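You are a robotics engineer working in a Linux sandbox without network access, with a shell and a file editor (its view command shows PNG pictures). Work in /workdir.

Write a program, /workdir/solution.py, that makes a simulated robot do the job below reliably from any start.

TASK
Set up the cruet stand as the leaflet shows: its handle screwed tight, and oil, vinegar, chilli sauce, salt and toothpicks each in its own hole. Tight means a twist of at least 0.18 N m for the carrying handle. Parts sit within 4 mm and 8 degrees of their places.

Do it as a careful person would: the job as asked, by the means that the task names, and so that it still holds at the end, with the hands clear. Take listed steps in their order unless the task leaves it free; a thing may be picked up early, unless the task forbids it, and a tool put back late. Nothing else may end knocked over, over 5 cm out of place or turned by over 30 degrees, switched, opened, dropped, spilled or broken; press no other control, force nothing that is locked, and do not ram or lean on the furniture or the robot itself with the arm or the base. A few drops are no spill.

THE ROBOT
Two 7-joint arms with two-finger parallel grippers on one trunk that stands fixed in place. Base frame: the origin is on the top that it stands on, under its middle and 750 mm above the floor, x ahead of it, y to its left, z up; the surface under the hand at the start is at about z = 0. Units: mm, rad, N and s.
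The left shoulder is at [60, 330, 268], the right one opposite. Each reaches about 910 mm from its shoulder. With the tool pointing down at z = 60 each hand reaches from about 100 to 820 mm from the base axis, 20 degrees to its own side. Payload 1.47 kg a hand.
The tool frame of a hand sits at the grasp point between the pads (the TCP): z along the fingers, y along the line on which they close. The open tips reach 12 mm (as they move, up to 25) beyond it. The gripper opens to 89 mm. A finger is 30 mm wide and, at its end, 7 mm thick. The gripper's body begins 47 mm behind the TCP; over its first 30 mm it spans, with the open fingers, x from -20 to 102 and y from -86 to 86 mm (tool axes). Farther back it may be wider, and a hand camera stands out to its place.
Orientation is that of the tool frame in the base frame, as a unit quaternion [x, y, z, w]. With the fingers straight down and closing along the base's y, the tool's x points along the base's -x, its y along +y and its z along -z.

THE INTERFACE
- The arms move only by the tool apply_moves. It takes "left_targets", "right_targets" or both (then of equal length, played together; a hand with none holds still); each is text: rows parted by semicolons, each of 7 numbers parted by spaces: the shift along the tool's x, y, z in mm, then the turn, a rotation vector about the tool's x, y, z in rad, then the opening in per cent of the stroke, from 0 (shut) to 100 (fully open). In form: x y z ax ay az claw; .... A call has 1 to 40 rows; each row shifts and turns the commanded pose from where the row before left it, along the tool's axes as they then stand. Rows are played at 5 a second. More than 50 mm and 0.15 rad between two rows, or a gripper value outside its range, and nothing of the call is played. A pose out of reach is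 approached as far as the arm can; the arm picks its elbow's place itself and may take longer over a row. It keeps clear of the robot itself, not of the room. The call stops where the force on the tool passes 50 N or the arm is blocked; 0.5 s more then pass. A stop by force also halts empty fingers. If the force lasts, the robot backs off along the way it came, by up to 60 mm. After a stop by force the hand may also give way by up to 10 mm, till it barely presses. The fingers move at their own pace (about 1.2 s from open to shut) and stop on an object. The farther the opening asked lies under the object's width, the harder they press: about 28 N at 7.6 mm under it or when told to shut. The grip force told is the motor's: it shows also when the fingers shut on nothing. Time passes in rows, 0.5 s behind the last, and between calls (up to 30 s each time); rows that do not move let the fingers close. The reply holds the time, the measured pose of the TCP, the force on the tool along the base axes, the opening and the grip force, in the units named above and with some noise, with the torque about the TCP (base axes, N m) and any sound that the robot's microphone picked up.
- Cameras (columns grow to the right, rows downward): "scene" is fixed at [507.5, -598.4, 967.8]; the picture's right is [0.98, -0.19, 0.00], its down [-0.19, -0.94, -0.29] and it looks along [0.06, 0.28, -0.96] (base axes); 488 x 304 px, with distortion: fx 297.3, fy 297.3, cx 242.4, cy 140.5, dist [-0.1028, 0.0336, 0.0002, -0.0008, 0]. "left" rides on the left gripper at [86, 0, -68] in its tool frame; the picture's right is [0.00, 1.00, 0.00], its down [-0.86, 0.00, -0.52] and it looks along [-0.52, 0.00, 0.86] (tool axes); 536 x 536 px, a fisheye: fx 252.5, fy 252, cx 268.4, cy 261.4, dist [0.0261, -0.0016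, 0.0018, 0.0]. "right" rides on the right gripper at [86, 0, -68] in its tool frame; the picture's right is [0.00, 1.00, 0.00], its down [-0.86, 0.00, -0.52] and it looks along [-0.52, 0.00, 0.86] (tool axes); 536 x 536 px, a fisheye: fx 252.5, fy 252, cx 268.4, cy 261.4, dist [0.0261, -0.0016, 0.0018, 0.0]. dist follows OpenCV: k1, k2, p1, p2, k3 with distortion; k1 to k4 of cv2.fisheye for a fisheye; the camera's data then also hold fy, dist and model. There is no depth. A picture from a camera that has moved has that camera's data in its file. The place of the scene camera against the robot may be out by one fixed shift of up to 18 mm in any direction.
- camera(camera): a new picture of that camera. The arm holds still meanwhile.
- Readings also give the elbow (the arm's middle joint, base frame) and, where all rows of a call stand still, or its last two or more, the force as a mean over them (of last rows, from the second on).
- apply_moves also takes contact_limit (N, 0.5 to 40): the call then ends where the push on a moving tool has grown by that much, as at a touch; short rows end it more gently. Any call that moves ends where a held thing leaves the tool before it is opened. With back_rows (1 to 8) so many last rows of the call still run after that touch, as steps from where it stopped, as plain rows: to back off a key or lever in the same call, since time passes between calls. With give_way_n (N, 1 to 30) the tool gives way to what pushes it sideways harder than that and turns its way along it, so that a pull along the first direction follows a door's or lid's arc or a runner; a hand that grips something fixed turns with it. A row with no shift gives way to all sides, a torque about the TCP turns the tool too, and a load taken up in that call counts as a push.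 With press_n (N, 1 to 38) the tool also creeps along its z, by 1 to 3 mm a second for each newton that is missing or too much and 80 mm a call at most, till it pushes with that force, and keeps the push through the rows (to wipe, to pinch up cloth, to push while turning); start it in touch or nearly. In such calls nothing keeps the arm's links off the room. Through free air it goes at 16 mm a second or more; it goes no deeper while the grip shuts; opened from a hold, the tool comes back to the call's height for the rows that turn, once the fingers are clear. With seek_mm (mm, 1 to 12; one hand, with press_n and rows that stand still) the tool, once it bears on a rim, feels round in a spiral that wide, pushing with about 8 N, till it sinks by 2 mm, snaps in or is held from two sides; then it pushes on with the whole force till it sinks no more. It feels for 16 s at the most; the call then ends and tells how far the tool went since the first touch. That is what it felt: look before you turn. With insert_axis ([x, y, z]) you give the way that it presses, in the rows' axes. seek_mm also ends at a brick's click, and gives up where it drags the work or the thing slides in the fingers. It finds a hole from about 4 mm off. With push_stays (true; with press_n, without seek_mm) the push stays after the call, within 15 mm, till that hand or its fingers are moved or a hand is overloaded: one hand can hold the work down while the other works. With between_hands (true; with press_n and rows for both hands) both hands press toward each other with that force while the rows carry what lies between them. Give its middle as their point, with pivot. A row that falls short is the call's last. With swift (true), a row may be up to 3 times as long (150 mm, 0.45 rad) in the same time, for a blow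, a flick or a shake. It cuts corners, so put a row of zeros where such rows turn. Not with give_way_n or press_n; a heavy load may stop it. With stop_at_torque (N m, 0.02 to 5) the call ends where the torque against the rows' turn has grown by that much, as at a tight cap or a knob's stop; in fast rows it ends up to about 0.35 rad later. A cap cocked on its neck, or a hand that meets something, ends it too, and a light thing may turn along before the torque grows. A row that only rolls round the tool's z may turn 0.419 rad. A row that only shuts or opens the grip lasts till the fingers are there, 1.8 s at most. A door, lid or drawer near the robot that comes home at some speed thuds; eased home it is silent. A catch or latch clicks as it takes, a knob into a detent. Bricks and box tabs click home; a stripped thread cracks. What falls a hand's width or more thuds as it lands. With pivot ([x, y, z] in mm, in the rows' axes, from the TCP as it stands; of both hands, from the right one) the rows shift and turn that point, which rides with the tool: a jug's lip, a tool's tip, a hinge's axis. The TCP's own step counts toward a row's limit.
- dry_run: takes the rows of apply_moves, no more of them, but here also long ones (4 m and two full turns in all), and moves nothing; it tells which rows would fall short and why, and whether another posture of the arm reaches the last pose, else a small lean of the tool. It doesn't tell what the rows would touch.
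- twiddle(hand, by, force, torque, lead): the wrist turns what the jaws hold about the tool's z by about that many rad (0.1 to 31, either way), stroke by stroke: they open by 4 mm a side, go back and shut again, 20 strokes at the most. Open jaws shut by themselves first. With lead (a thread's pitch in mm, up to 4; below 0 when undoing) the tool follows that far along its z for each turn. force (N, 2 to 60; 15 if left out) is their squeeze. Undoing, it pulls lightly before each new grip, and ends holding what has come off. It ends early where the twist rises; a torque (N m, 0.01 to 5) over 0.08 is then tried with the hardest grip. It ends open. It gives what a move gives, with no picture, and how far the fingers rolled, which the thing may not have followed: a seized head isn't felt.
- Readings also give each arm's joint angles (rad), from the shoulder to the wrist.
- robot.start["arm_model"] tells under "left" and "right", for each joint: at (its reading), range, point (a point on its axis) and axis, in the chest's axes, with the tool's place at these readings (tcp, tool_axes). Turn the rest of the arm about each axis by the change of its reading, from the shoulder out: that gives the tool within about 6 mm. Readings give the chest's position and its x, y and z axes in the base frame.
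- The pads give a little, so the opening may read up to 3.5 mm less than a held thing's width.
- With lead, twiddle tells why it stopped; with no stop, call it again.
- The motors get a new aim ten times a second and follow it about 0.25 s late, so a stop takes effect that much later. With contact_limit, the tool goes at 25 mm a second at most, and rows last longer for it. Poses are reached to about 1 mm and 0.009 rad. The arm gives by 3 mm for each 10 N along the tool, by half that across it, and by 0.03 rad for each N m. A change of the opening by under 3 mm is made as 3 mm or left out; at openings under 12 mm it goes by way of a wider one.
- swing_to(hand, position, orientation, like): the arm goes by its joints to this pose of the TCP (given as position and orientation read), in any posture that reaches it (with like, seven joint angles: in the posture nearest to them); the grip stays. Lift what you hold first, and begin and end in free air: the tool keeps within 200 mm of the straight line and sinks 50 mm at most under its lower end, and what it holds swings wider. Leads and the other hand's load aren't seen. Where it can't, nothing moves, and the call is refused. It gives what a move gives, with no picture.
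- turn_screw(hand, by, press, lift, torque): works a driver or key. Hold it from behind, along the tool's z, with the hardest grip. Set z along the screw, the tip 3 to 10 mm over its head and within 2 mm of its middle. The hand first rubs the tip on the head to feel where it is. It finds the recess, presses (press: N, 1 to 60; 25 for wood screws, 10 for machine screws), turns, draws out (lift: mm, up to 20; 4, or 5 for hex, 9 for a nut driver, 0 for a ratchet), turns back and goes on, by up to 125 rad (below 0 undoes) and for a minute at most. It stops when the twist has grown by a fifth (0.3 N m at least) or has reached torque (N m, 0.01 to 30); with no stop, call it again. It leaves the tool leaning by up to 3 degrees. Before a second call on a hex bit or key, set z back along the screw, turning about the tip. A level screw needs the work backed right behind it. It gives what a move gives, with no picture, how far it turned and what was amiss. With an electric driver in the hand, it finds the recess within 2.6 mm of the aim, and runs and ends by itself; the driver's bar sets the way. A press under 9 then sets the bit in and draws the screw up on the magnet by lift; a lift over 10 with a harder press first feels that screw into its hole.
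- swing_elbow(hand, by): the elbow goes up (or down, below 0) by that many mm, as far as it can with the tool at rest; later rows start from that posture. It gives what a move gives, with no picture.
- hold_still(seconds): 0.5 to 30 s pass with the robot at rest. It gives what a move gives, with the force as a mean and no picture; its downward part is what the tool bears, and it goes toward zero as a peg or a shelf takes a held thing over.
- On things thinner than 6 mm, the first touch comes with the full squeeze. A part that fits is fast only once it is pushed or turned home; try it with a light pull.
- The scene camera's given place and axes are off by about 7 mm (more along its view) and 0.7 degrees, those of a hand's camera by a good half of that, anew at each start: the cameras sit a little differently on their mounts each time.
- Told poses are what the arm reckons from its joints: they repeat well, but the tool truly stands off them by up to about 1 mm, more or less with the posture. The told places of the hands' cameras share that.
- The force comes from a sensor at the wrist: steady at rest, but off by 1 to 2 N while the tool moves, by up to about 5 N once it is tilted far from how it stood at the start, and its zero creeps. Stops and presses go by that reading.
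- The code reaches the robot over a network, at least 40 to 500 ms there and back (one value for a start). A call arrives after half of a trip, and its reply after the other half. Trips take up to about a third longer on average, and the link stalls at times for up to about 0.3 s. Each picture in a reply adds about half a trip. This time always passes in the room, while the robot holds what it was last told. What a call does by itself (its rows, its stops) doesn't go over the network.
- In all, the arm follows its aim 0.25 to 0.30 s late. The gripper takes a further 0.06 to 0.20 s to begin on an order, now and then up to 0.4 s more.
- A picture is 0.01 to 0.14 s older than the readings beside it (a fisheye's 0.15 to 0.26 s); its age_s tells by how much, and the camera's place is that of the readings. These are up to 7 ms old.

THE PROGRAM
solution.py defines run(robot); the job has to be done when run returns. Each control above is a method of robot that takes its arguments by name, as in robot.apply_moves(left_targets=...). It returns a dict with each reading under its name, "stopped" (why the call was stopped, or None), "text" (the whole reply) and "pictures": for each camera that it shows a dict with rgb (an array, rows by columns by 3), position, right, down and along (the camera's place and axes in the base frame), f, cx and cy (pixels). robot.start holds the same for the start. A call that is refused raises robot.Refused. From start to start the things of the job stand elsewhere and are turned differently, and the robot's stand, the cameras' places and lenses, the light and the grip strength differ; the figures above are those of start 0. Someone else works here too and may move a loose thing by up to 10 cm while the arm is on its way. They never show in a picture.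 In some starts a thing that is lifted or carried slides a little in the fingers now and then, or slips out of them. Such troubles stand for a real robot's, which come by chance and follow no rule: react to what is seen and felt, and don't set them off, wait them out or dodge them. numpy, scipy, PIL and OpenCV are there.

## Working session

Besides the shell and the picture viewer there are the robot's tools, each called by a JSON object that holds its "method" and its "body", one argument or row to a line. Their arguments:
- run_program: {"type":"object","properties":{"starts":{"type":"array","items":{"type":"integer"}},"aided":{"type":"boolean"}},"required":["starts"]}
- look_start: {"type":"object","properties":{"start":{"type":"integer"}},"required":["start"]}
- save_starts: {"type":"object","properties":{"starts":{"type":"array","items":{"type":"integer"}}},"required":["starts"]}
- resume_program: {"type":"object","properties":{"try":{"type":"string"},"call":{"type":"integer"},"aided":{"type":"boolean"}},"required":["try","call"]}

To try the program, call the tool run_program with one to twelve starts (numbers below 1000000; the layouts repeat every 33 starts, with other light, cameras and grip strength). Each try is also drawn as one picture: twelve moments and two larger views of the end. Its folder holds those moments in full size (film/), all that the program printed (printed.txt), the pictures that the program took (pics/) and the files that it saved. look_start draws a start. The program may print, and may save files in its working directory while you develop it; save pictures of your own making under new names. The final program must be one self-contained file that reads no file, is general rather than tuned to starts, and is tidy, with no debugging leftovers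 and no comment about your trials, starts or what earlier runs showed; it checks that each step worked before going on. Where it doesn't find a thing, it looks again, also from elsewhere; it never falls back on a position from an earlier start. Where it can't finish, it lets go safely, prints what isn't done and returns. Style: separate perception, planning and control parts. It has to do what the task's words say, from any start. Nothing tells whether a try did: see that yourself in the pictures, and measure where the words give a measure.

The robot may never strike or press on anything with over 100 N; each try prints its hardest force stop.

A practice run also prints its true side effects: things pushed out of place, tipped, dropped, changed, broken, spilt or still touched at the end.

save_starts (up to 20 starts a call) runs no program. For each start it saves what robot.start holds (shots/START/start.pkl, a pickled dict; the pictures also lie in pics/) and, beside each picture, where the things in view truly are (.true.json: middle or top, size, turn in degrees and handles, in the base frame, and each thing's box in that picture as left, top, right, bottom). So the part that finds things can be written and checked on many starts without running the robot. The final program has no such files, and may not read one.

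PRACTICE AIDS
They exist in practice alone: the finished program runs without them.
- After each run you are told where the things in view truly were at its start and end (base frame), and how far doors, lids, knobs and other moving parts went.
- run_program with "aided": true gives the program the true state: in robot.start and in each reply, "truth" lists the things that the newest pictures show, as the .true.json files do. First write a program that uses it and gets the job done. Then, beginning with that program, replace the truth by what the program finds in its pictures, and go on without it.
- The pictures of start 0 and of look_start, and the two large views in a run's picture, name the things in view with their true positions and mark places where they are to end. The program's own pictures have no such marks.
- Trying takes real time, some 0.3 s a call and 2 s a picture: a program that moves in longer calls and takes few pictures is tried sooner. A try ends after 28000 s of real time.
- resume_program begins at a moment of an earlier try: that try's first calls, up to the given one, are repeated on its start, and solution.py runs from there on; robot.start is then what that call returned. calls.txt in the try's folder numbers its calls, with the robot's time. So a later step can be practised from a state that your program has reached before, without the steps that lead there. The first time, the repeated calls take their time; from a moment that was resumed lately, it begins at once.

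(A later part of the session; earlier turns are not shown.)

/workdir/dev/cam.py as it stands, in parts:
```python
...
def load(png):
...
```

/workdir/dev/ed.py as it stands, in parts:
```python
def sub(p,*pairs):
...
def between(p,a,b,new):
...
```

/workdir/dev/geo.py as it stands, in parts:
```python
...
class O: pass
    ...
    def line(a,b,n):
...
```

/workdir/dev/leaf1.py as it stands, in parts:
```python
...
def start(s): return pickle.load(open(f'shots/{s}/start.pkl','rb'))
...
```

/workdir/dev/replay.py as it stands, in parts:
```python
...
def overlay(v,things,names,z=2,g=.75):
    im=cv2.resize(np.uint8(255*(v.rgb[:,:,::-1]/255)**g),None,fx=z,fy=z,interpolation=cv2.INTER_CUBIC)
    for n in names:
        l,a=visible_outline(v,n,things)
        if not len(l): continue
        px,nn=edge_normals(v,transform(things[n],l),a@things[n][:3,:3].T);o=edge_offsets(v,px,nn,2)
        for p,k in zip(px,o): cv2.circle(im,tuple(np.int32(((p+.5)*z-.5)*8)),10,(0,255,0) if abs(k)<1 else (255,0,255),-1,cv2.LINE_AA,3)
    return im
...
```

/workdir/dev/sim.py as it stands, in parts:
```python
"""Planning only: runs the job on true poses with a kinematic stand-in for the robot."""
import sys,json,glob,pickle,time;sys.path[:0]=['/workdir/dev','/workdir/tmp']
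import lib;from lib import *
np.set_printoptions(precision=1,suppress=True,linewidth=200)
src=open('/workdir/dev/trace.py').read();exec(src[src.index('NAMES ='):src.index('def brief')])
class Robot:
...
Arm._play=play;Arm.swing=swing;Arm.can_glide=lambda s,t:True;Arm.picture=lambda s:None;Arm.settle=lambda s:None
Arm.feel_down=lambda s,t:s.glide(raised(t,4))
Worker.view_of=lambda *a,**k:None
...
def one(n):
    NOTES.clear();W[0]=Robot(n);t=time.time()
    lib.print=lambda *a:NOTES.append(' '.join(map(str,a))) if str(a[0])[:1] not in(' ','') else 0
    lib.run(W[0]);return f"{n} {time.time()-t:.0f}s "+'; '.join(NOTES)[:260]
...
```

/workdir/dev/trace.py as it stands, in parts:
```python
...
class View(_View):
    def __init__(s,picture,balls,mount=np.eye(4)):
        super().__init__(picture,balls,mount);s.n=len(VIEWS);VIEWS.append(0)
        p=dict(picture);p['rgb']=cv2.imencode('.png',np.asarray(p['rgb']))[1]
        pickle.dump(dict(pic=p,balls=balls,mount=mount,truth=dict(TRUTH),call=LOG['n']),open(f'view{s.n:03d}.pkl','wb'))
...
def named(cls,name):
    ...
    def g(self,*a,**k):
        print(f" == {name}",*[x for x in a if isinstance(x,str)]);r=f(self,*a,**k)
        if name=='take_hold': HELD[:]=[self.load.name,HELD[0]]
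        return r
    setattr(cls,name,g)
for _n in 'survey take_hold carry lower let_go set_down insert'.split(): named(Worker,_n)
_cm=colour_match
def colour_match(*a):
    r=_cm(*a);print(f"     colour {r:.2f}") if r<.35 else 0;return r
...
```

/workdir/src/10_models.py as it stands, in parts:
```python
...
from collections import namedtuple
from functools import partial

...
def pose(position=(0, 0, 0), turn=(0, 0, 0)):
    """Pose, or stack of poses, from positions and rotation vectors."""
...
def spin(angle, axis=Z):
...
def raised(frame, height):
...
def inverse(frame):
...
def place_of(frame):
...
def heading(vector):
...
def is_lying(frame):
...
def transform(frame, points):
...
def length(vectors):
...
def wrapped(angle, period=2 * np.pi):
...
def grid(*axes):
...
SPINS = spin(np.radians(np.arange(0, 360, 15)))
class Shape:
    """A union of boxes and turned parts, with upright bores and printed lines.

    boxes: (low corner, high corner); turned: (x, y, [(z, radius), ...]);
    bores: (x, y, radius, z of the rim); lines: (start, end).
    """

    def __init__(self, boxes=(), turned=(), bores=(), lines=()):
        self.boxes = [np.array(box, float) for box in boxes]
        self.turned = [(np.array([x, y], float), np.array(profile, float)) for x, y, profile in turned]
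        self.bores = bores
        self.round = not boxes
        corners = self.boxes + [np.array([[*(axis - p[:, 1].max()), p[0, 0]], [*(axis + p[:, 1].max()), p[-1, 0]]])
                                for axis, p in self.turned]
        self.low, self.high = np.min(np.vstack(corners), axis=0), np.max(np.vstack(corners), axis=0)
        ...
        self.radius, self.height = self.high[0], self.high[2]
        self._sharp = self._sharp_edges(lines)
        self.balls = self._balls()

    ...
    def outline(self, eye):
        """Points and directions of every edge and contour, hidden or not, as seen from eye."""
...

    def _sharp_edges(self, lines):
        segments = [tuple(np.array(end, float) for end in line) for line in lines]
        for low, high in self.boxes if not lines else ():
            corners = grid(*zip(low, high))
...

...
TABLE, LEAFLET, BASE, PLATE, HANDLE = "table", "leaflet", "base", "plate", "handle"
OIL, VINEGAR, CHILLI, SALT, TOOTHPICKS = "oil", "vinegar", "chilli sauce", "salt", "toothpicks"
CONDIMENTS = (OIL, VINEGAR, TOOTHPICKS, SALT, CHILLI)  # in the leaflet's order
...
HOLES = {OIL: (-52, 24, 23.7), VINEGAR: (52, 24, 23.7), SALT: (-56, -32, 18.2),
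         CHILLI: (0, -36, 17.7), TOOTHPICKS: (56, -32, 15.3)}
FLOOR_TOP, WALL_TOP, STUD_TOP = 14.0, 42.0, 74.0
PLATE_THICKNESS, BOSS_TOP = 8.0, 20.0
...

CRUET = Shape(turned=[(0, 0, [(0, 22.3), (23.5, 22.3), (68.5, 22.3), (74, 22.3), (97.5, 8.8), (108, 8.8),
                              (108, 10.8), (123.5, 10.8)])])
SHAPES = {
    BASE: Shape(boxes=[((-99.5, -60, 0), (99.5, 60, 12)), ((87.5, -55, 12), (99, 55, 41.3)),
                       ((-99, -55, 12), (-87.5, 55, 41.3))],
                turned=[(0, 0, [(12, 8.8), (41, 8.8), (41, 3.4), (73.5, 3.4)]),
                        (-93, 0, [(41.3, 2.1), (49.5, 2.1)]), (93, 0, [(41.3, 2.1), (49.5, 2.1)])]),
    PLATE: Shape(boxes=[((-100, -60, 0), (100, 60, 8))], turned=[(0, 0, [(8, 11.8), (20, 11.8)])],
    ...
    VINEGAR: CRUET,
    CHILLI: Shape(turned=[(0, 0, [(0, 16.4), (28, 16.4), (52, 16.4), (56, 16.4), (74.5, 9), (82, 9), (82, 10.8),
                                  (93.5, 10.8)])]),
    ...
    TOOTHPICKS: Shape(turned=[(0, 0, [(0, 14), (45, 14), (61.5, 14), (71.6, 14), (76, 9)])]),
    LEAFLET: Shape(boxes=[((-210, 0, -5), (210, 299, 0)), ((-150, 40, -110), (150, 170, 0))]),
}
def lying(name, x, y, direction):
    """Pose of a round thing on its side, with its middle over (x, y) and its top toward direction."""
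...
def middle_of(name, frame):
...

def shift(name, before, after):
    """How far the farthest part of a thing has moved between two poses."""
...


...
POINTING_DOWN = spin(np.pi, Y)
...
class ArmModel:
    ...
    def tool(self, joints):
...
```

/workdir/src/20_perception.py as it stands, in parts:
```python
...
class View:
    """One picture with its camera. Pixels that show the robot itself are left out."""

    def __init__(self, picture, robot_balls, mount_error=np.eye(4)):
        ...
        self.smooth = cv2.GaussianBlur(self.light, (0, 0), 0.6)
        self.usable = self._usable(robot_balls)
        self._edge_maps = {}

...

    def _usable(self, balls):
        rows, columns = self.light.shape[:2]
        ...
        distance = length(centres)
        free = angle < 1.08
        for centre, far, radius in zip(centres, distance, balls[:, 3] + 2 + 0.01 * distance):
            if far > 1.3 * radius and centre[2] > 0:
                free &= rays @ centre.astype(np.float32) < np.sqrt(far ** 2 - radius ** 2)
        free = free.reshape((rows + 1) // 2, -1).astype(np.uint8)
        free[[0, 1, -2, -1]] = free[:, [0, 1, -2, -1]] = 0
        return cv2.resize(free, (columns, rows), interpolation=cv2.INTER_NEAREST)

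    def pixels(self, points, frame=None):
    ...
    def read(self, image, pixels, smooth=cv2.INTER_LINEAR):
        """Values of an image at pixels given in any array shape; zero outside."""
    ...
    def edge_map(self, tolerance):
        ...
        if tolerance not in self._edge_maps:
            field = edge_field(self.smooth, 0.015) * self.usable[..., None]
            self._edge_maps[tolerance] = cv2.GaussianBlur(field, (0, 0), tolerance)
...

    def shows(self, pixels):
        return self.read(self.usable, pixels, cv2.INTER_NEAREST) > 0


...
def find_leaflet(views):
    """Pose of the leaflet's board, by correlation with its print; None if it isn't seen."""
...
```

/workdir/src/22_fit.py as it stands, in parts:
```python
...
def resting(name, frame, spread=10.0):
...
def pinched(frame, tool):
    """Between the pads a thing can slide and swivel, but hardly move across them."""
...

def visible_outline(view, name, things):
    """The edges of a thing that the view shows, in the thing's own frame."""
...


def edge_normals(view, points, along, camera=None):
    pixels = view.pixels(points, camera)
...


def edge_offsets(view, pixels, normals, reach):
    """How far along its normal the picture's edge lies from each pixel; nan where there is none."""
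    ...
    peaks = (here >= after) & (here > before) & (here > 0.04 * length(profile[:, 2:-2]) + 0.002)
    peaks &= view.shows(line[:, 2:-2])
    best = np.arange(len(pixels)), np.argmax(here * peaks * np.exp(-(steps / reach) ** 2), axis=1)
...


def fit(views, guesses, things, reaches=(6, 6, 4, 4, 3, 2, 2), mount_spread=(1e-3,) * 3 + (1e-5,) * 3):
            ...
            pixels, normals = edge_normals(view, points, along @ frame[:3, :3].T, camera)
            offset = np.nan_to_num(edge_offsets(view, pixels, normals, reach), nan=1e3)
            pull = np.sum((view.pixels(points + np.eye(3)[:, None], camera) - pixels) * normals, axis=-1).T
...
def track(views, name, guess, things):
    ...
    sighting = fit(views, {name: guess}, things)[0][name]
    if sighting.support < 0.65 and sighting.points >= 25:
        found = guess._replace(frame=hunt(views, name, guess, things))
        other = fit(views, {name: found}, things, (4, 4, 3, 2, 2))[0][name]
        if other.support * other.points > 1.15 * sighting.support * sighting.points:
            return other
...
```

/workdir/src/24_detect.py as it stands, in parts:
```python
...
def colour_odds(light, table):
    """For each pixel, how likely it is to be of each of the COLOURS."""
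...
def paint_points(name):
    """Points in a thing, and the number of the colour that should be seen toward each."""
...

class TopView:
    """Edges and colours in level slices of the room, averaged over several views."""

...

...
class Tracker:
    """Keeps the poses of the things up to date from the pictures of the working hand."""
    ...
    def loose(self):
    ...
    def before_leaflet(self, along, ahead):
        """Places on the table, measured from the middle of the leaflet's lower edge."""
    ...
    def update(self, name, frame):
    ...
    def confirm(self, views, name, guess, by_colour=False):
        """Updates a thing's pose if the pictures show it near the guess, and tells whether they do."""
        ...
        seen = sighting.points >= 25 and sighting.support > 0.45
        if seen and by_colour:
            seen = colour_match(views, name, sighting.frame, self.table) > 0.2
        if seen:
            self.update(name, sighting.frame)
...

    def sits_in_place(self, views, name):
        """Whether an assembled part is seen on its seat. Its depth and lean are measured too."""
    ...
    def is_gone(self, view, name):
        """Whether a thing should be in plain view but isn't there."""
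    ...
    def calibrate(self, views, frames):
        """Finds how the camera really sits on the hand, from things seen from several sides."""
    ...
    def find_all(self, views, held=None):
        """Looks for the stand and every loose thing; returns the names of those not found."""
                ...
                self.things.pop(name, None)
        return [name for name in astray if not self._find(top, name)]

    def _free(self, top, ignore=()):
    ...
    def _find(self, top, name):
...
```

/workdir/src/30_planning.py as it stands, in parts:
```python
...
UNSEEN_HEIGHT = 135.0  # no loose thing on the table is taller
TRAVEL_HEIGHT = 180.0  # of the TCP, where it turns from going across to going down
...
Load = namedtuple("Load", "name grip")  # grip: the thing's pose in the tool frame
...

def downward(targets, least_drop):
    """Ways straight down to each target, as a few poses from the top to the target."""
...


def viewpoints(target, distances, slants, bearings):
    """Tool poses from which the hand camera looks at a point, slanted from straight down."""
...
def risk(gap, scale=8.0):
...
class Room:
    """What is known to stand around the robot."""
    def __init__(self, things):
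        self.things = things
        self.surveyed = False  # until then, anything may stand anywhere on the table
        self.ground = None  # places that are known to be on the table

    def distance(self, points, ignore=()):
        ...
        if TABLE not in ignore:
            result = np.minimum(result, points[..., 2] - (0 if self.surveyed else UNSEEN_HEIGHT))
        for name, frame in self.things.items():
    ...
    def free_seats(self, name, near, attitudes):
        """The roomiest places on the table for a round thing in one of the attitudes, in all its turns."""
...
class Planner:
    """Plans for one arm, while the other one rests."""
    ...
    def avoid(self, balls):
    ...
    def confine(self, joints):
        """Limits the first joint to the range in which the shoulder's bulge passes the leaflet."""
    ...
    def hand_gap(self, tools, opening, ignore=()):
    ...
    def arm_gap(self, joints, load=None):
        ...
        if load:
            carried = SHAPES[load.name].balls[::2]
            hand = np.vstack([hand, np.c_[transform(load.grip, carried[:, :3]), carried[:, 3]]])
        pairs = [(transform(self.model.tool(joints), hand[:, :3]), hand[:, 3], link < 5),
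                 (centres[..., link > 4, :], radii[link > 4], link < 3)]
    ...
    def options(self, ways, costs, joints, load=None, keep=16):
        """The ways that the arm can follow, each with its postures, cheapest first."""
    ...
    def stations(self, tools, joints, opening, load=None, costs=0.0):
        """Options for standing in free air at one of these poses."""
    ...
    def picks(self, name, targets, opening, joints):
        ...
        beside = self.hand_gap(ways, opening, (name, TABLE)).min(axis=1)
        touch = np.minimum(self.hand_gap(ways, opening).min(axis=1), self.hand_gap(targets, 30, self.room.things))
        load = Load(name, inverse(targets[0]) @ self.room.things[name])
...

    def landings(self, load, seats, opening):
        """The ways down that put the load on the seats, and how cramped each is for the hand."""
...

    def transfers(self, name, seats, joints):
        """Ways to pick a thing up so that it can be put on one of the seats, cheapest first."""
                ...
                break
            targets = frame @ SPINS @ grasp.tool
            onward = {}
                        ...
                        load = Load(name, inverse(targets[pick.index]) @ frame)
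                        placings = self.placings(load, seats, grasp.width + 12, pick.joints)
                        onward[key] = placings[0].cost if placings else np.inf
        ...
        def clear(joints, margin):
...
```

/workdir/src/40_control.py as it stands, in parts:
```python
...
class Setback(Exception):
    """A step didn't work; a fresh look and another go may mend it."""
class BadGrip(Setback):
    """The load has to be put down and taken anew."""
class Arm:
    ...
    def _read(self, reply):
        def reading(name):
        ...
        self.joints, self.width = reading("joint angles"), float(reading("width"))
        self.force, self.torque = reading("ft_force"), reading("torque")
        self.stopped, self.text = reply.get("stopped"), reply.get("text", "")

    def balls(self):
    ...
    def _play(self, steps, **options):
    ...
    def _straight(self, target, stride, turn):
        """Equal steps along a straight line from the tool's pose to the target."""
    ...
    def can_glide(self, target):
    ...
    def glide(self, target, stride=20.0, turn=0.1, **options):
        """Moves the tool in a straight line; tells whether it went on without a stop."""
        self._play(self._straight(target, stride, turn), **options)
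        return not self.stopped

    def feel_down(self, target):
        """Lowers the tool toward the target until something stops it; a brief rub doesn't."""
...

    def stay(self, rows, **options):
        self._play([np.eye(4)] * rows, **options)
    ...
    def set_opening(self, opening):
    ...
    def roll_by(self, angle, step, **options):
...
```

```bash
cd /workdir; cp -r src tmp/src_run020; cat > tmp/e.py <<'E'
import sys;sys.path.insert(0,'/workdir/dev')
from ed import *
M='src/10_models.py'
between(M,'CRUET = Shape(','SHAPES = {','''# Where each part belongs: the plate on the base, and all others on the plate.
SEATS = {PLATE: pose(WALL_TOP * Z) @ SPINS[::12], HANDLE: pose(BOSS_TOP * Z) @ SPINS} \\
    | {name: pose((*HOLES[name][:2], FLOOR_TOP - WALL_TOP)) @ SPINS for name in CONDIMENTS}

CRUET = Shape(turned=[(0, 0, [(1.5, 22.2), (38, 22.5), (69.3, 22.5), (98, 9), (108.5, 9), (108.5, 10.8),
                              (123.8, 10.8)])])
''')
between(M,'    CHILLI: Shape(','    LEAFLET: Shape','''    CHILLI: Shape(turned=[(0, 0, [(1.7, 16.3), (28.9, 16.6), (52.7, 16.6), (74.7, 9), (82.5, 9), (82.5, 10.8),
                                  (93.6, 10.8)])]),
    SALT: Shape(turned=[(0, 0, [(1.8, 16.9), (40, 17.1), (58, 17), (66, 17), (70, 12)])]),
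    TOOTHPICKS: Shape(turned=[(0, 0, [(1.7, 14), (46, 14.2), (62, 14.2), (72, 14), (76.2, 9)])]),
''')
sub(M,'''    """A union of boxes and turned parts, with upright bores and printed lines.

    boxes: (low corner, high corner); turned: (x, y, [(z, radius), ...]);
    bores: (x, y, radius, z of the rim); lines: (start, end).
    """

    def __init__(self, boxes=(), turned=(), bores=(), lines=()):''','''    """A union of boxes and turned parts, with upright bores.

    boxes: (low corner, high corner); turned: (x, y, [(z, radius), ...]), with an entry for
    every ring that shows, a label's edges too; bores: (x, y, radius, z of the rim).
    """

    def __init__(self, boxes=(), turned=(), bores=()):''',
'self._sharp_edges(lines)','self._sharp_edges()',
'''    def _sharp_edges(self, lines):
        segments = [tuple(np.array(end, float) for end in line) for line in lines]
        for low, high in self.boxes if not lines else ():''','''    def _sharp_edges(self):
        segments = []
        for low, high in self.boxes:''',
'''def shift(name, before, after):''','''def balls_of(name, frame):
    balls = SHAPES[name].balls
    return np.c_[transform(frame, balls[:, :3]), balls[:, 3]]


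def shift(name, before, after):''')
P='src/20_perception.py'
sub(P,'''    """One picture with its camera. Pixels that show the robot itself are left out."""
''','''    """One picture with its camera, and for each pixel how far its line of sight is free of the robot."""

    FAR = 5000.0
''','self.usable = self._usable(robot_balls)','self.free = self._free_range(robot_balls)',
'def _usable(self, balls):','def _free_range(self, balls):',
'''        free = angle < 1.08
''','''        free = np.where(angle < 1.08, 2 * self.FAR, 0).astype(np.float32)
''','''                free &= rays @ centre.astype(np.float32) < np.sqrt(far ** 2 - radius ** 2)
        free = free.reshape((rows + 1) // 2, -1).astype(np.uint8)
''','''                covered = rays @ centre.astype(np.float32) > np.sqrt(far ** 2 - radius ** 2)
                free[covered] = np.minimum(free[covered], far - radius - 30)
        free = free.reshape((rows + 1) // 2, -1)
''','* self.usable[..., None]','* (self.free > self.FAR)[..., None]',
'''    def shows(self, pixels):
        return self.read(self.usable, pixels, cv2.INTER_NEAREST) > 0
''','''    def shows(self, pixels, distance=FAR):
        return self.read(self.free, pixels, cv2.INTER_NEAREST) > distance
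''')
F='src/22_fit.py'
between(F,'def visible_outline(','def edge_normals','''def in_sight(view, points, things):
    """Which points the view shows, with neither the robot nor one of the things in between."""
    distance = length(view.eye - points)
    seen = view.shows(view.pixels(points), distance)
    shares = np.minimum(np.r_[1:16:1.5, 16:160:4, 160:450:8] / distance[seen, None], 1)
    rays = points[seen, None] + shares[..., None] * (view.eye - points[seen, None])
    hidden = np.zeros(len(rays), bool)
    for name, frame in things.items():
        hidden |= np.any(SHAPES[name].distance(transform(inverse(frame), rays), reach=0.0) < -0.3, axis=1)
    seen[seen] = ~hidden
    return seen


def visible_outline(view, name, things):
    """The edges of a thing that the view shows, in the thing's own frame."""
    eye = transform(inverse(things[name]), [view.eye])[0]
    local, along = SHAPES[name].outline(eye)
    end_on = np.abs(np.sum(along * (eye - local), axis=1)) > 0.9 * length(eye - local)
    keep = ~end_on & in_sight(view, transform(things[name], local), things)
    return local[keep], along[keep]


''')
sub(F,'def edge_offsets(view, pixels, normals, reach):','def edge_offsets(view, pixels, normals, reach, distance):',
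'view.shows(line[:, 2:-2])','view.shows(line[:, 2:-2], distance[:, None])',
'edge_offsets(view, pixels, normals, reach), nan','edge_offsets(view, pixels, normals, reach, length(points - view.eye)), nan',
'sighting.support < 0.65 and','sighting.support < 0.6 and','> 1.15 * sighting','> 1.25 * sighting')
sub('dev/replay.py','edge_offsets(v,px,nn,2)','edge_offsets(v,px,nn,2,length(transform(things[n],l)-v.eye))')
D='src/24_detect.py'
between(D,'def colour_match(','class TopView','''def colour_match(views, name, things, table):
    """Share of a thing's places in the pictures that have its colour."""
    points, colours = paint_points(name)
    points = transform(things[name], points)
    others = {other: frame for other, frame in things.items() if other != name}
    odds = []
    for view in views:
        seen = colour_odds(view.read(view.smooth, view.pixels(points)), table)[np.arange(len(colours)), colours]
        odds += list(seen[in_sight(view, points, others)])
    return np.mean(odds) if odds else 0.0


''')
sub(D,'''        if seen and by_colour:
            seen = colour_match(views, name, sighting.frame, self.table) > 0.2
''','''        if seen and by_colour and name not in self.assembled[1:]:
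            seen = colour_match(views, name, self.things | {name: sighting.frame}, self.table) > 0.2
''','''        return [name for name in astray if not self._find(top, name)]
''','''        missing = [name for name in astray if not self._find(top, name)]
        if self.stand == PLATE:
            self.assembled += [name for name in wanted if name not in missing + self.assembled and self._is_seated(name)]
        return missing

    def _is_seated(self, name):
        seat = self.things[PLATE] @ SEATS[name][0]
        return length(middle_of(name, self.things[name]) - middle_of(name, seat)) < 4
''')
L='src/30_planning.py'
sub(L,'''def downward(''','''def grasp_turns(name):
    """Turns about a thing's axis at which it may be pinched. The plate's boss holds still only on its eight flats."""
    return spin(np.radians(np.arange(22.5, 360, 45))) if name == PLATE else SPINS


def release_opening(load):
    """How far the fingers open to let go of a load and to pass its top."""
    profile = SHAPES[load.name].turned[0][1]
    passed = profile[:, 0] > min(inverse(load.grip)[2, 3] - 25, profile[-2, 0] - 1)
    return 2 * profile[passed, 1].max() + 12


def downward(''','targets = frame @ SPINS @ grasp.tool','targets = frame @ grasp_turns(name) @ grasp.tool',
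'self.placings(load, seats, grasp.width + 12, pick.joints)','self.placings(load, seats, pick.joints, margin=1.5)',
'self.hand_gap(targets, 30, self.room.things))','self.hand_gap(targets, 30, self.room.things) - 1)',
'''            carried = SHAPES[load.name].balls[::2]
            hand = np.vstack([hand, np.c_[transform(load.grip, carried[:, :3]), carried[:, 3]]])
''','''            hand = np.vstack([hand, balls_of(*load)[::2]])
''')
between(L,'    def landings(','    def transfers','''    def landings(self, load, seats, margin):
        """The ways down that put the load on the seats, and how cramped each is for the hand."""
        ways = downward(seats @ inverse(load.grip), 95)
        beside = self.hand_gap(ways, release_opening(load), (load.name, TABLE)).min(axis=1)
        touch = self.hand_gap(ways[:, -1], release_opening(load), (load.name,))
        return ways, risk(beside - 1 - margin) + np.where(touch > margin, 0, np.inf)

    def placings(self, load, seats, joints, margin=0.3):
        return self.options(*self.landings(load, seats, margin), joints, load)

''')
sub(L,'''        self.surveyed = False  # until then, anything may stand anywhere on the table
''','''        self.uncertain = True  # if so, anything may stand anywhere on the table
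''','(0 if self.surveyed else UNSEEN_HEIGHT)','(UNSEEN_HEIGHT if self.uncertain else 0)')
E
python tmp/e.py
cat > src/45_worker.py <<'E'


# Viewpoints as (along the leaflet, ahead of it, turn of the hand): the usual round, and a wider one.
SURVEYS = ([(260, 230, 0.3), (0, 300, 1.2), (-240, 220, 2.0), (-150, 280, 3.6), (220, 280, 3.0)],
           [(380, 120, 1.5), (300, 400, 0.5), (0, 420, 0.0), (-320, 340, 0.6), (-340, 60, 1.3), (0, 120, 2.5)])


class Worker:
    """Looks, picks and places with the arm on whose side the things are."""

    def __init__(self, robot):
        self.robot = robot
        self.arms = {side: Arm(robot, side) for side in ("left", "right")}
        self.tracker = Tracker()
        self.things = self.tracker.things
        self.room = Room(self.things)
        self.needs_survey = True
        self.arm = self.planner = None
        self.load = self.origin = None  # what is in the fingers, and the pose that it was taken from

    # ---- getting about

    def use(self, side):
        self.arm = self.arms[side]
        self.planner = Planner(self.arm.model, self.room)
        self.planner.confine(self.arm.joints)
        self.planner.avoid(next(arm for arm in self.arms.values() if arm is not self.arm).balls())

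    def travel(self, options):
        """Goes to the head of the first way that can be reached and followed; returns its option."""
        failed = []
        for option in options:
            if len(failed) < 8 and all(length((option.joints - other)[:3]) > 0.5 for other in failed):
                route = self.planner.route(self.arm.joints, option.joints, self.arm.width, self.load)
                arrived = route is not None and all(self.swing(posture) for posture in route)
                if arrived and (len(option.way) == 1 or self.arm.can_glide(option.way[-1])):
                    return option
                failed.append(option.joints)
        raise self.upset("no clear way was found")

    def swing(self, posture):
        arrived = self.arm.swing(posture)
        self.check_load()
        return arrived

    def glide(self, target, **options):
        self.arm.glide(target, **options)
        self.check_load()
        if length(place_of(self.arm.tool) - place_of(target)) > 3.5:
            raise self.upset("the hand was stopped on its way")

    def rise(self):
        height = max(TRAVEL_HEIGHT - self.arm.tool[2, 3], 0)
        if self.load:
            height = max(height, UNSEEN_HEIGHT + 20 - (self.arm.tool @ self.load.grip)[2, 3])
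        if height > 5:
            self.arm.glide(raised(self.arm.tool, height), contact_limit=10)
            self.check_load()

    # ---- looking

    def view_of(self, picture, *more_balls):
        balls = np.vstack([arm.balls() for arm in self.arms.values()] + list(more_balls))
        return View(picture, balls, self.tracker.mount_error)

    def view(self, past_load=False):
        picture = self.arm.picture()
        self.check_load()
        if past_load and self.load:
            return self.view_of(picture, balls_of(self.load.name, self.things[self.load.name]))
        return self.view_of(picture)

    def view_from(self, target, distance, slant, turn):
        """A picture of a point, from as near the wanted viewpoint as the arm can get."""
        wanted = distance, slant, heading(target - self.arm.model.shoulder) + self.arm.model.outward * turn
        offsets = [0, 60, 130], [0, -0.25, 0.25], np.radians([0, -30, 30, -60, 60, -100, 100, -140, 140, 180])
        tools = viewpoints(target, *[value + np.array(offset) for value, offset in zip(wanted, offsets)])
        costs = np.abs(grid(*offsets)) @ (0.04, 5, 4)
        self.travel(self.planner.stations(tools, self.arm.joints, self.arm.width, self.load, costs))
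        return self.view(past_load=True)

    def views_of_stand(self):
        """Close pictures from three sides."""
        stand = self.tracker.stand
        target, distance = place_of(self.things[stand]) + 20 * Z, 230 if stand == BASE else 270
        return [self.view_from(target, distance, 0.45, turn) for turn in (3.6, 1.8, 0)]

    def prepare(self):
        """Finds the leaflet, which faces the work, and moves the other arm out of the way."""
        views = [self.view_of(picture) for picture in self.robot.start["pictures"].values()]
        for _ in range(4):
            leaflet = find_leaflet(views)
            if leaflet is not None:
                break
            for arm in self.arms.values():
                arm.glide(raised(arm.tool, max(380 - arm.tool[2, 3], 0)), contact_limit=5)
                arm.roll_by(wrapped(arm.roll + 1.7, 5.6) - arm.roll, 0.3)
                views.append(self.view_of(arm.picture()))
        else:
            raise Setback("the leaflet is nowhere to be seen")
        self.things[LEAFLET] = leaflet
        side, idle = ("left", "right") if leaflet[1, 2] > 0 else ("right", "left")
        self.use(idle)
        self.planner.outer_limit = 600
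        spots = pose(grid([330, 400], self.arm.model.outward * np.array([260, 330]), [430]))
        parks = (spots[:, None] @ SPINS[::3] @ POINTING_DOWN).reshape(-1, 4, 4)
        self.travel(self.planner.stations(parks, self.arm.joints, self.arm.width))
        self.use(side)

    def survey(self):
        """Finds all things anew. Those that aren't seen anywhere drop out of self.things."""
        self.room.uncertain = True
        views = []
        for viewpoints_of_round in SURVEYS:
            for along, ahead, turn in viewpoints_of_round:
                target = self.tracker.before_leaflet([self.arm.model.outward * along], [ahead])[0]
                views.append(self.view_from(target, 430, 0.3, turn))
            missing = self.tracker.find_all(views, self.load and self.load.name)
            if not missing:
                break
        self.planner.confine(self.arm.joints)
        if self.tracker.stand in missing:
            raise Setback(f"the {self.tracker.stand} is nowhere to be seen")
        if self.room.ground is None:
            self.room.ground = np.array([middle_of(name, frame) * (1, 1, 0)
                                         for name, frame in self.things.items() if name != LEAFLET])
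        self.room.uncertain = False
        if self.tracker.stand == BASE:
            views += self.views_of_stand()
            self.expect(views[-1:], BASE)
            frames = {name: frame for name, frame in self.things.items() if name != LEAFLET}
            self.things.update({name: seen.frame for name, seen in self.tracker.calibrate(views, frames).items()})
        self.needs_survey = False

    def upset(self, what):
        """A setback after which the room has to be surveyed again."""
        self.needs_survey = True
        return Setback(what)

    def expect(self, views, name, within=10.0):
        """Measures a thing where it was seen last."""
        before = self.things[name]
        seen = self.tracker.confirm(views, name, resting(name, before, 4))
        if not seen or shift(name, before, self.things[name]) > within:
            raise self.upset(f"the {name} is no longer where it was")

    def look(self, name=None):
        """Measures the load in the fingers and the named thing, and sees that the others are still there."""
        view = self.view()
        held = self.load and self.load.name
        if held:
            if not self.tracker.confirm([view], held, pinched(self.things[held], self.arm.tool)):
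                raise BadGrip(f"the {held} has shifted too far in the fingers")
            self.load = Load(held, inverse(self.arm.tool) @ self.things[held])
        if name:
            self.expect([view], name)
        for other in self.tracker.loose() if held != PLATE else ():
            if other in self.things and other not in (name, held) and self.tracker.is_gone(view, other):
                raise self.upset(f"the {other} is no longer where it was")

    def verify(self, name):
        """Sees that a part sits in its place, from here or else from other sides."""
        for look in (lambda: [self.view()], self.views_of_stand):
            views = look()
            if self.tracker.confirm(views, PLATE, resting(PLATE, self.things[PLATE], 4)) \
                    and self.tracker.sits_in_place(views, name):
                return
        if name != PLATE:
            self.tracker.assembled.remove(name)
        raise self.upset(f"the {name} isn't seen in its place")

    # ---- handling

    def check_load(self):
        if self.load:
            name = self.load.name
            self.things[name] = self.arm.tool @ self.load.grip
            if self.arm.width < 3:
                self.load = None
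                del self.things[name]
                raise self.upset(f"the {name} is not in the fingers")

    def take_hold(self, name, *choices):
        """Grips a thing by sight, so that it can go to one of the seats of the first workable choice."""
        transfers = next(filter(None, (self.planner.transfers(name, seats, self.arm.joints) for seats in choices)), [])
        option = self.travel([transfer.pick for transfer in transfers])
        self.arm.set_opening(next(transfer.opening for transfer in transfers if transfer.pick is option))
        grip = inverse(option.way[-1]) @ self.things[name]
        self.look(name)
        self.glide(raised(self.things[name] @ inverse(grip), 45), contact_limit=6)
        self.look(name)
        self.glide(self.things[name] @ inverse(grip), contact_limit=4)
        self.origin = self.things[name]
        self.arm.set_opening(0)
        self.load = Load(name, inverse(self.arm.tool) @ self.things[name])
        self.check_load()
        return option.way

    def pick_up(self, name, *choices):
        way = self.take_hold(name, *choices)
        self.glide(raised(self.arm.tool, way[0, 2, 3] - way[-1, 2, 3]), stride=12)
        self.look()

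    def carry(self, *choices):
        """Takes the load to above one of the seats of the first workable choice; returns that seat."""
        for seats in choices:
            placings = self.planner.placings(self.load, seats, self.arm.joints)
            if placings:
                return seats[self.travel(placings).index]
        raise BadGrip(f"the {self.load.name} can't be put down as it is held")

    def hover(self, seat, height):
        """Brings the load to a height above a seat, if the hand has room there as the load now sits in it."""
        if not np.isfinite(self.planner.landings(self.load, seat[None], margin=-1)[1][0]):
            raise Setback(f"the {self.load.name} has slid in the fingers")
        self.glide(raised(seat, height) @ inverse(self.load.grip), contact_limit=6)

    def lower(self, seat):
        """Lowers the load until it is borne; returns how far above the seat it then is."""
        self.arm.feel_down(raised(seat, -8) @ inverse(self.load.grip), enough=9.5)
        self.check_load()
        return self.things[self.load.name][2, 3] - seat[2, 3]

    def let_go(self):
        load, self.load = self.load, None
        self.arm.set_opening(release_opening(load))
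        self.arm.glide(raised(self.arm.tool, max(70, TRAVEL_HEIGHT - self.arm.tool[2, 3])), contact_limit=8)

    def table_seats(self, name, near):
        """Where a thing may be put on the table: standing if it can be, else lying."""
        if name == PLATE:
            return []
        toward = heading(self.arm.model.shoulder - self.room.ground.mean(axis=0))
        attitudes = [np.eye(4)], [lying(name, 0, 0, toward + turn) for turn in (-0.9, 0, 0.9)]
        return [self.room.free_seats(name, middle_of(name, near), attitude) for attitude in attitudes]

    def set_down(self, blind=False):
        """Puts the load on the table, at a free place or else where it came from."""
        name = self.load.name
        seat = self.carry(*self.table_seats(name, self.origin), *raised(self.origin, [[0], [3], [7]]))
        for _ in range(0 if blind else 2):
            self.look()
            self.hover(seat, 15)
        if self.lower(seat) > 10:
            raise self.upset(f"something is in the way of the {name}")
        self.let_go()
        self.things[name] = seat

    def insert(self, rim):
        """Lowers the load into the stand, which it enters at the height rim above its seat.

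        Returns the seat and how far above it the load has stopped.
        """
        stand = self.tracker.stand
        seat = inverse(self.things[stand]) @ self.carry(self.things[stand] @ SEATS[self.load.name])
        for _ in range(2):
            self.look(stand if stand == PLATE else None)  # the plate in the hand hides the base
            self.hover(self.things[stand] @ seat, rim + 8)
        seat = self.things[stand] @ seat
        return seat, self.lower(seat)

    # ---- mending

    def recover(self, trouble):
        """Gets clear after a setback, and rid of a load that is badly held or blocks the view."""
        self.rise()
        if self.load and (isinstance(trouble, BadGrip) or self.load.name == PLATE):
            self.needs_survey = True
            self.room.uncertain = False
            self.set_down(blind=True)

    def leave_off(self):
        """Frees the hand without dropping anything, and lifts it clear."""
        if self.load:
            with suppress(Setback, self.robot.Refused):
                self.recover(BadGrip())
        if self.load:
            self.arm.feel_down(raised(self.arm.tool, -self.arm.tool[2, 3]), enough=0)
            self.let_go()
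        if self.arm:
            self.rise()
E
cat > src/50_job.py <<'E'


# ======================================================================================
# THE JOB
# ======================================================================================

TIGHT = 0.18  # N m
ATTEMPTS = 10  # for each step

# How far above its seat a part begins to enter the stand, and how far above it may come to rest.
# The handle rests on the first turn of its thread.
ENTRIES = {PLATE: (STUD_TOP - WALL_TOP, 3), HANDLE: (STUD_TOP - WALL_TOP - BOSS_TOP, 9)} \
    | {name: (WALL_TOP + PLATE_THICKNESS - FLOOR_TOP, 6) for name in CONDIMENTS}


def install(worker, name):
    """Brings a part to its seat in the stand and keeps hold of it there. One that lies is stood up first."""
    if name not in worker.things:
        raise worker.upset(f"the {name} is nowhere to be seen")
    if is_lying(worker.origin if worker.load else worker.things[name]):
        if not worker.load:
            worker.pick_up(name, *worker.table_seats(name, worker.things[name]))
        worker.set_down()
        if is_lying(worker.things[name]):
            raise Setback(f"the {name} had to be laid in the open first")
    if not worker.load:
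        worker.pick_up(name, worker.things[worker.tracker.stand] @ SEATS[name])
    rim, leeway = ENTRIES[name]
    seat, height = worker.insert(rim)
    if not -5 < height < leeway:
        raise Setback(f"the {name} didn't come to rest in its place")
    worker.tracker.assembled.append(name)
    worker.things[name] = seat


def screw_in(arm):
    """Turns the knob between the fingers stroke by stroke; returns the twist that it bears at last.

    The hand bears down meanwhile, so that the light stand doesn't turn along.
    """
    twist = 0.0
    for _ in range(12):
        arm.set_opening(42)
        arm.roll_by(-2.2 - arm.roll, 0.4)
        idle = arm.torque[2]
        arm.set_opening(0)
        arm.stay(2, press_n=6)
        arm.roll_by(4.0, 0.25, press_n=6, stop_at_torque=0.15)
        if arm.stopped:
            twists = []
            for _ in range(2):
                arm.roll_by(0.35, 0.05, press_n=6, stop_at_torque=0.45)
                twists.append(0.45 if arm.stopped else arm.torque[2] - idle)
            twist = np.mean(twists)
            if twist > 1.1 * TIGHT:
                break
    return twist


def fit_handle(worker):
    if HANDLE in worker.tracker.assembled:
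        worker.take_hold(HANDLE, worker.things[HANDLE] @ SPINS)
    else:
        install(worker, HANDLE)
    try:
        twist = screw_in(worker.arm)
    finally:
        worker.let_go()
    worker.verify(HANDLE)
    if twist < TIGHT:
        raise Setback("the handle isn't tight yet")
    print(f"The handle bears a twist of {twist:.2f} N m.")


def fit_part(worker, name):
    if name not in worker.tracker.assembled:
        install(worker, name)
        worker.let_go()
    worker.verify(name)


def inspect(worker):
    """Looks the stand over from all sides; returns the parts that aren't seen in their places."""
    views = worker.views_of_stand()
    worker.expect(views, PLATE)
    tracker = worker.tracker
    return [name for name in SEATS if name not in tracker.assembled or not tracker.sits_in_place(views, name)]


def persist(worker, step):
    """Works at a step until it is done, mending what goes wrong on the way."""
    trouble = None
    for _ in range(ATTEMPTS):
        try:
            if trouble:
                worker.recover(trouble)
            if worker.needs_survey:
                worker.survey()
            return step(worker)
        except (Setback, worker.robot.Refused) as setback:
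            print(f"Setback: {setback}.")
            trouble = setback
    raise trouble


def run(robot):
    worker = Worker(robot)
    undone = list(SEATS)  # in the leaflet's order
    try:
        worker.prepare()
        for _ in range(3):
            while undone:
                persist(worker, fit_handle if undone[0] == HANDLE else partial(fit_part, name=undone[0]))
                del undone[0]
            undone = persist(worker, inspect)
            if not undone:
                print("The cruet stand is set up.")
                return
    except (Setback, robot.Refused) as setback:
        print(f"Giving up: {setback}.")
    worker.leave_off()
    print(f"Not done: {', '.join(undone) or 'the last check'}.")
E
cat > tmp/e.py <<'E'
import sys;sys.path.insert(0,'/workdir/dev')
from ed import *
sub('src/10_models.py','from functools','from contextlib import suppress\nfrom functools')
between('src/40_control.py','    def feel_down','    def stay','''    def feel_down(self, target, enough):
        """Lowers the tool toward the target until something bears it, or until it stops near enough.

        A brief rub on the way doesn't end the move.
        """
        for _ in range(6):
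            height = self.tool[2, 3]
            self.glide(target, stride=2.5, contact_limit=4)
            if self.tool[2, 3] < target[2, 3] + enough or self.tool[2, 3] > height - 1.5:
                return

''')
sub('src/40_control.py','''        """Moves the tool in a straight line; tells whether it went on without a stop."""
        self._play(self._straight(target, stride, turn), **options)
        return not self.stopped
''','''        """Moves the tool in a straight line."""
        self._play(self._straight(target, stride, turn), **options)
''','''        self.force, self.torque = reading("ft_force"), reading("torque")
        self.stopped, self.text = reply.get("stopped"), reply.get("text", "")
''','''        self.torque, self.stopped = reading("torque"), reply.get("stopped")
''')
sub('dev/trace.py',"r=f(self,*a,**k)\n        if name=='take_hold'","r=f(self,*a,**k)\n        if name=='lower': print(f' height {self.load.name} {r:.1f}')\n        if name=='take_hold'","set_down insert'","set_down insert verify views_of_stand'",
"def __init__(s,picture,balls,mount=np.eye(4)):","def __init__(s,picture,balls,mount):")
sub('dev/sim.py',"Arm.feel_down=lambda s,t:s.glide(raised(t,4))","Arm.feel_down=lambda s,t,enough:s.glide(raised(t,8))","if str(a[0])[:1] not in(' ','')","if str(a[0])[:3] not in('The',)")
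E
python tmp/e.py; dev/build.sh dev/trace.py; grep -c "NOT IN" runs/020*/log.txt; OMP_NUM_THREADS=1 timeout 560 python dev/sim.py
```

```text
runs/020_start66/log.txt:0
runs/020_start69/log.txt:0
runs/020_start74/log.txt:0
runs/020_start77/log.txt:0
runs/020_start86/log.txt:0
runs/020_start87/log.txt:0
runs/020_start91/log.txt:0
runs/020_start95/log.txt:0
0 15s pla 7/0/54; han 15/15/45; han 4/0/57; oil 4/0/52; vin 5/0/52; too 7/12/58; sal 8/0/64; chi 8/12/52
1 20s pla 8/0/54; han 13/20/39; han 4/0/57; oil 5/0/52; vin 3/0/52; too 7/12/58; sal 9/0/64; chi 8/12/52
2 13s pla 7/0/54; han 8/32/39; han 3/0/57; oil 3/0/52; vin 5/0/52; too 8/12/58; sal 9/0/64; chi 9/12/52
3 51s pla 15/0/54; noroute; han 11/45/45; han 6/0/57; oil 4/0/52; vin 5/0/52; too 17/0/58; sal 10/0/64; chi 16/12/52
4 12s pla 8/0/54; han 10/32/39; han 3/0/57; oil 4/0/52; vin 3/0/52; too 8/12/58; sal 9/12/64; chi 8/12/52
5 10s pla 12/0/54; han 7/20/57; han 3/0/57; oil 6/12/52; vin 4/0/52; too 8/12/58; sal 8/0/64; chi 9/12/52
6 18s pla 8/0/54; han 11/15/57; han 4/0/57; oil 5/0/52; vin 5/0/52; too 7/12/58; sal 9/12/64; chi 10/24/52
7 21s pla 6/0/54; han 13/32/39; han 3/0/57; oil 4/0/52; vin 5/0/52; too 9/0/58; sal 9/0/64; chi 9/12/52
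8 28s pla 10/0/54; handle NONE; han 13/15/39; Setback: the handle had to be laid in the open first.; han 9/20/57; han 3/0/57; oil 5/0/52; vin 4/0/52; too 9/0/58; sal 10/0/64; chi 10/12/52
9 21s pla 8/0/54; han 4/45/57; han 4/0/57; oil 4/0/52; vin 8/12/52; too 11/0/58; sal 9/0/64; chi 10/12/52
10 8s pla 8/0/54; han 5/45/57; han 3/0/57; oil 4/0/52; vin 4/0/52; too 7/12/58; sal 8/0/64; chi 8/12/52
11 46s pla 8/0/54; han 3/45/57; han 4/0/57; oil 7/0/52; noroute; vin 8/12/52; too 9/12/58; sal 14/0/64; chi 12/24/52
12 29s pla 7/0/54; han 12/32/39; noroute; han 3/0/57; oil 4/0/52; vin 4/0/52; too 8/0/58; sal 10/12/64; chi 10/12/52
13 22s pla 7/0/54; han 11/15/57; han 4/0/57; oil 5/0/52; vin 3/0/52; too 8/12/58; sal 10/0/64; chi 11/12/52
14 25s pla 7/0/54; han 9/45/57; han 3/0/57; oil 4/0/52; vin 4/0/52; too 9/12/58; sal 8/0/64; chi 8/12/52
15 13s pla 7/0/54; han 11/20/57; han 3/0/57; oil 4/0/52; vin 3/0/52; too 7/12/58; sal 9/12/64; chi 8/12/52
16 13s pla 7/0/54; han 8/32/39; han 3/0/57; oil 4/0/52; vin 3/0/52; too 9/0/58; sal 10/0/64; chi 11/12/52
17 12s pla 11/0/54; han 4/45/57; han 3/0/57; oil 4/0/52; vin 4/0/52; too 8/12/58; sal 9/0/64; chi 8/12/52
18 21s pla 7/0/54; han 8/32/39; han 3/0/57; oil 4/0/52; vin 5/0/52; too 7/12/58; sal 10/12/64; chi 8/12/52
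19 8s pla 9/0/54; han 4/45/57; han 3/0/57; oil 4/0/52; vin 4/0/52; too 8/0/58; sal 8/0/64; chi 8/12/52
20 33s pla 8/0/54; han 23/8/39; han 4/0/57; oil 6/12/52; vin 4/0/52; too 7/12/58; sal 10/0/64; chi 9/12/52
21 11s pla 14/0/54; han 7/32/39; han 4/0/57; oil 4/0/52; vin 5/0/52; too 8/12/58; sal 9/0/64; chi 8/12/52
22 15s noroute; pla 9/0/54; han 5/45/57; han 3/0/57; oil 5/0/52; vin 7/12/52; too 8/12/58; sal 8/0/64; chi 8/12/52
23 13s pla 9/0/54; han 4/45/57; han 3/0/57; oil 7/12/52; vin 4/0/52; too 8/12/58; sal 8/0/64; chi 8/12/52
24 12s pla 9/0/54; han 10/32/39; han 4/0/57; oil 6/12/52; vin 5/0/52; too 7/12/58; sal 9/0/64; chi 8/12/52
25 16s pla 17/0/54; han 10/20/57; han 6/0/57; oil 4/0/52; vin 3/0/52; too 7/12/58; sal 8/0/64; chi 8/12/52
26 18s noroute; pla 6/0/54; han 8/20/57; han 3/0/57; oil 4/0/52; vin 4/0/52; too 9/12/58; sal 9/0/64; chi 9/12/52
27 20s pla 11/0/54; han 11/2/57; han 4/0/57; oil 3/0/52; vin 5/0/52; too 9/0/58; sal 8/0/64; chi 8/12/52
28 9s pla 8/0/54; han 6/45/57; han 3/0/57; oil 3/0/52; vin 6/0/52; too 7/12/58; sal 8/0/64; chi 8/12/52
29 56s pla 8/0/54; han 6/32/57; han 3/0/57; oil 3/0/52; vin 3/0/52; too 8/12/58; sal 20/36/64; noroute; noroute; noroute; noroute; noroute; chi 9/12/52
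30 17s pla 10/0/54; han 3/45/57; han 3/0/57; oil 5/0/52; vin 4/0/52; too 7/12/58; sal 9/0/64; chi 8/12/52
31 15s pla 7/0/54; han 6/45/57; han 3/0/57; oil 3/0/52; vin 3/0/52; too 11/24/58; sal 9/0/64; chi 9/12/52
32 18s pla 7/0/54; han 10/20/39; han 4/0/57; oil 3/0/52; vin 4/0/52; too 10/0/58; sal 9/0/64; chi 11/12/52
```

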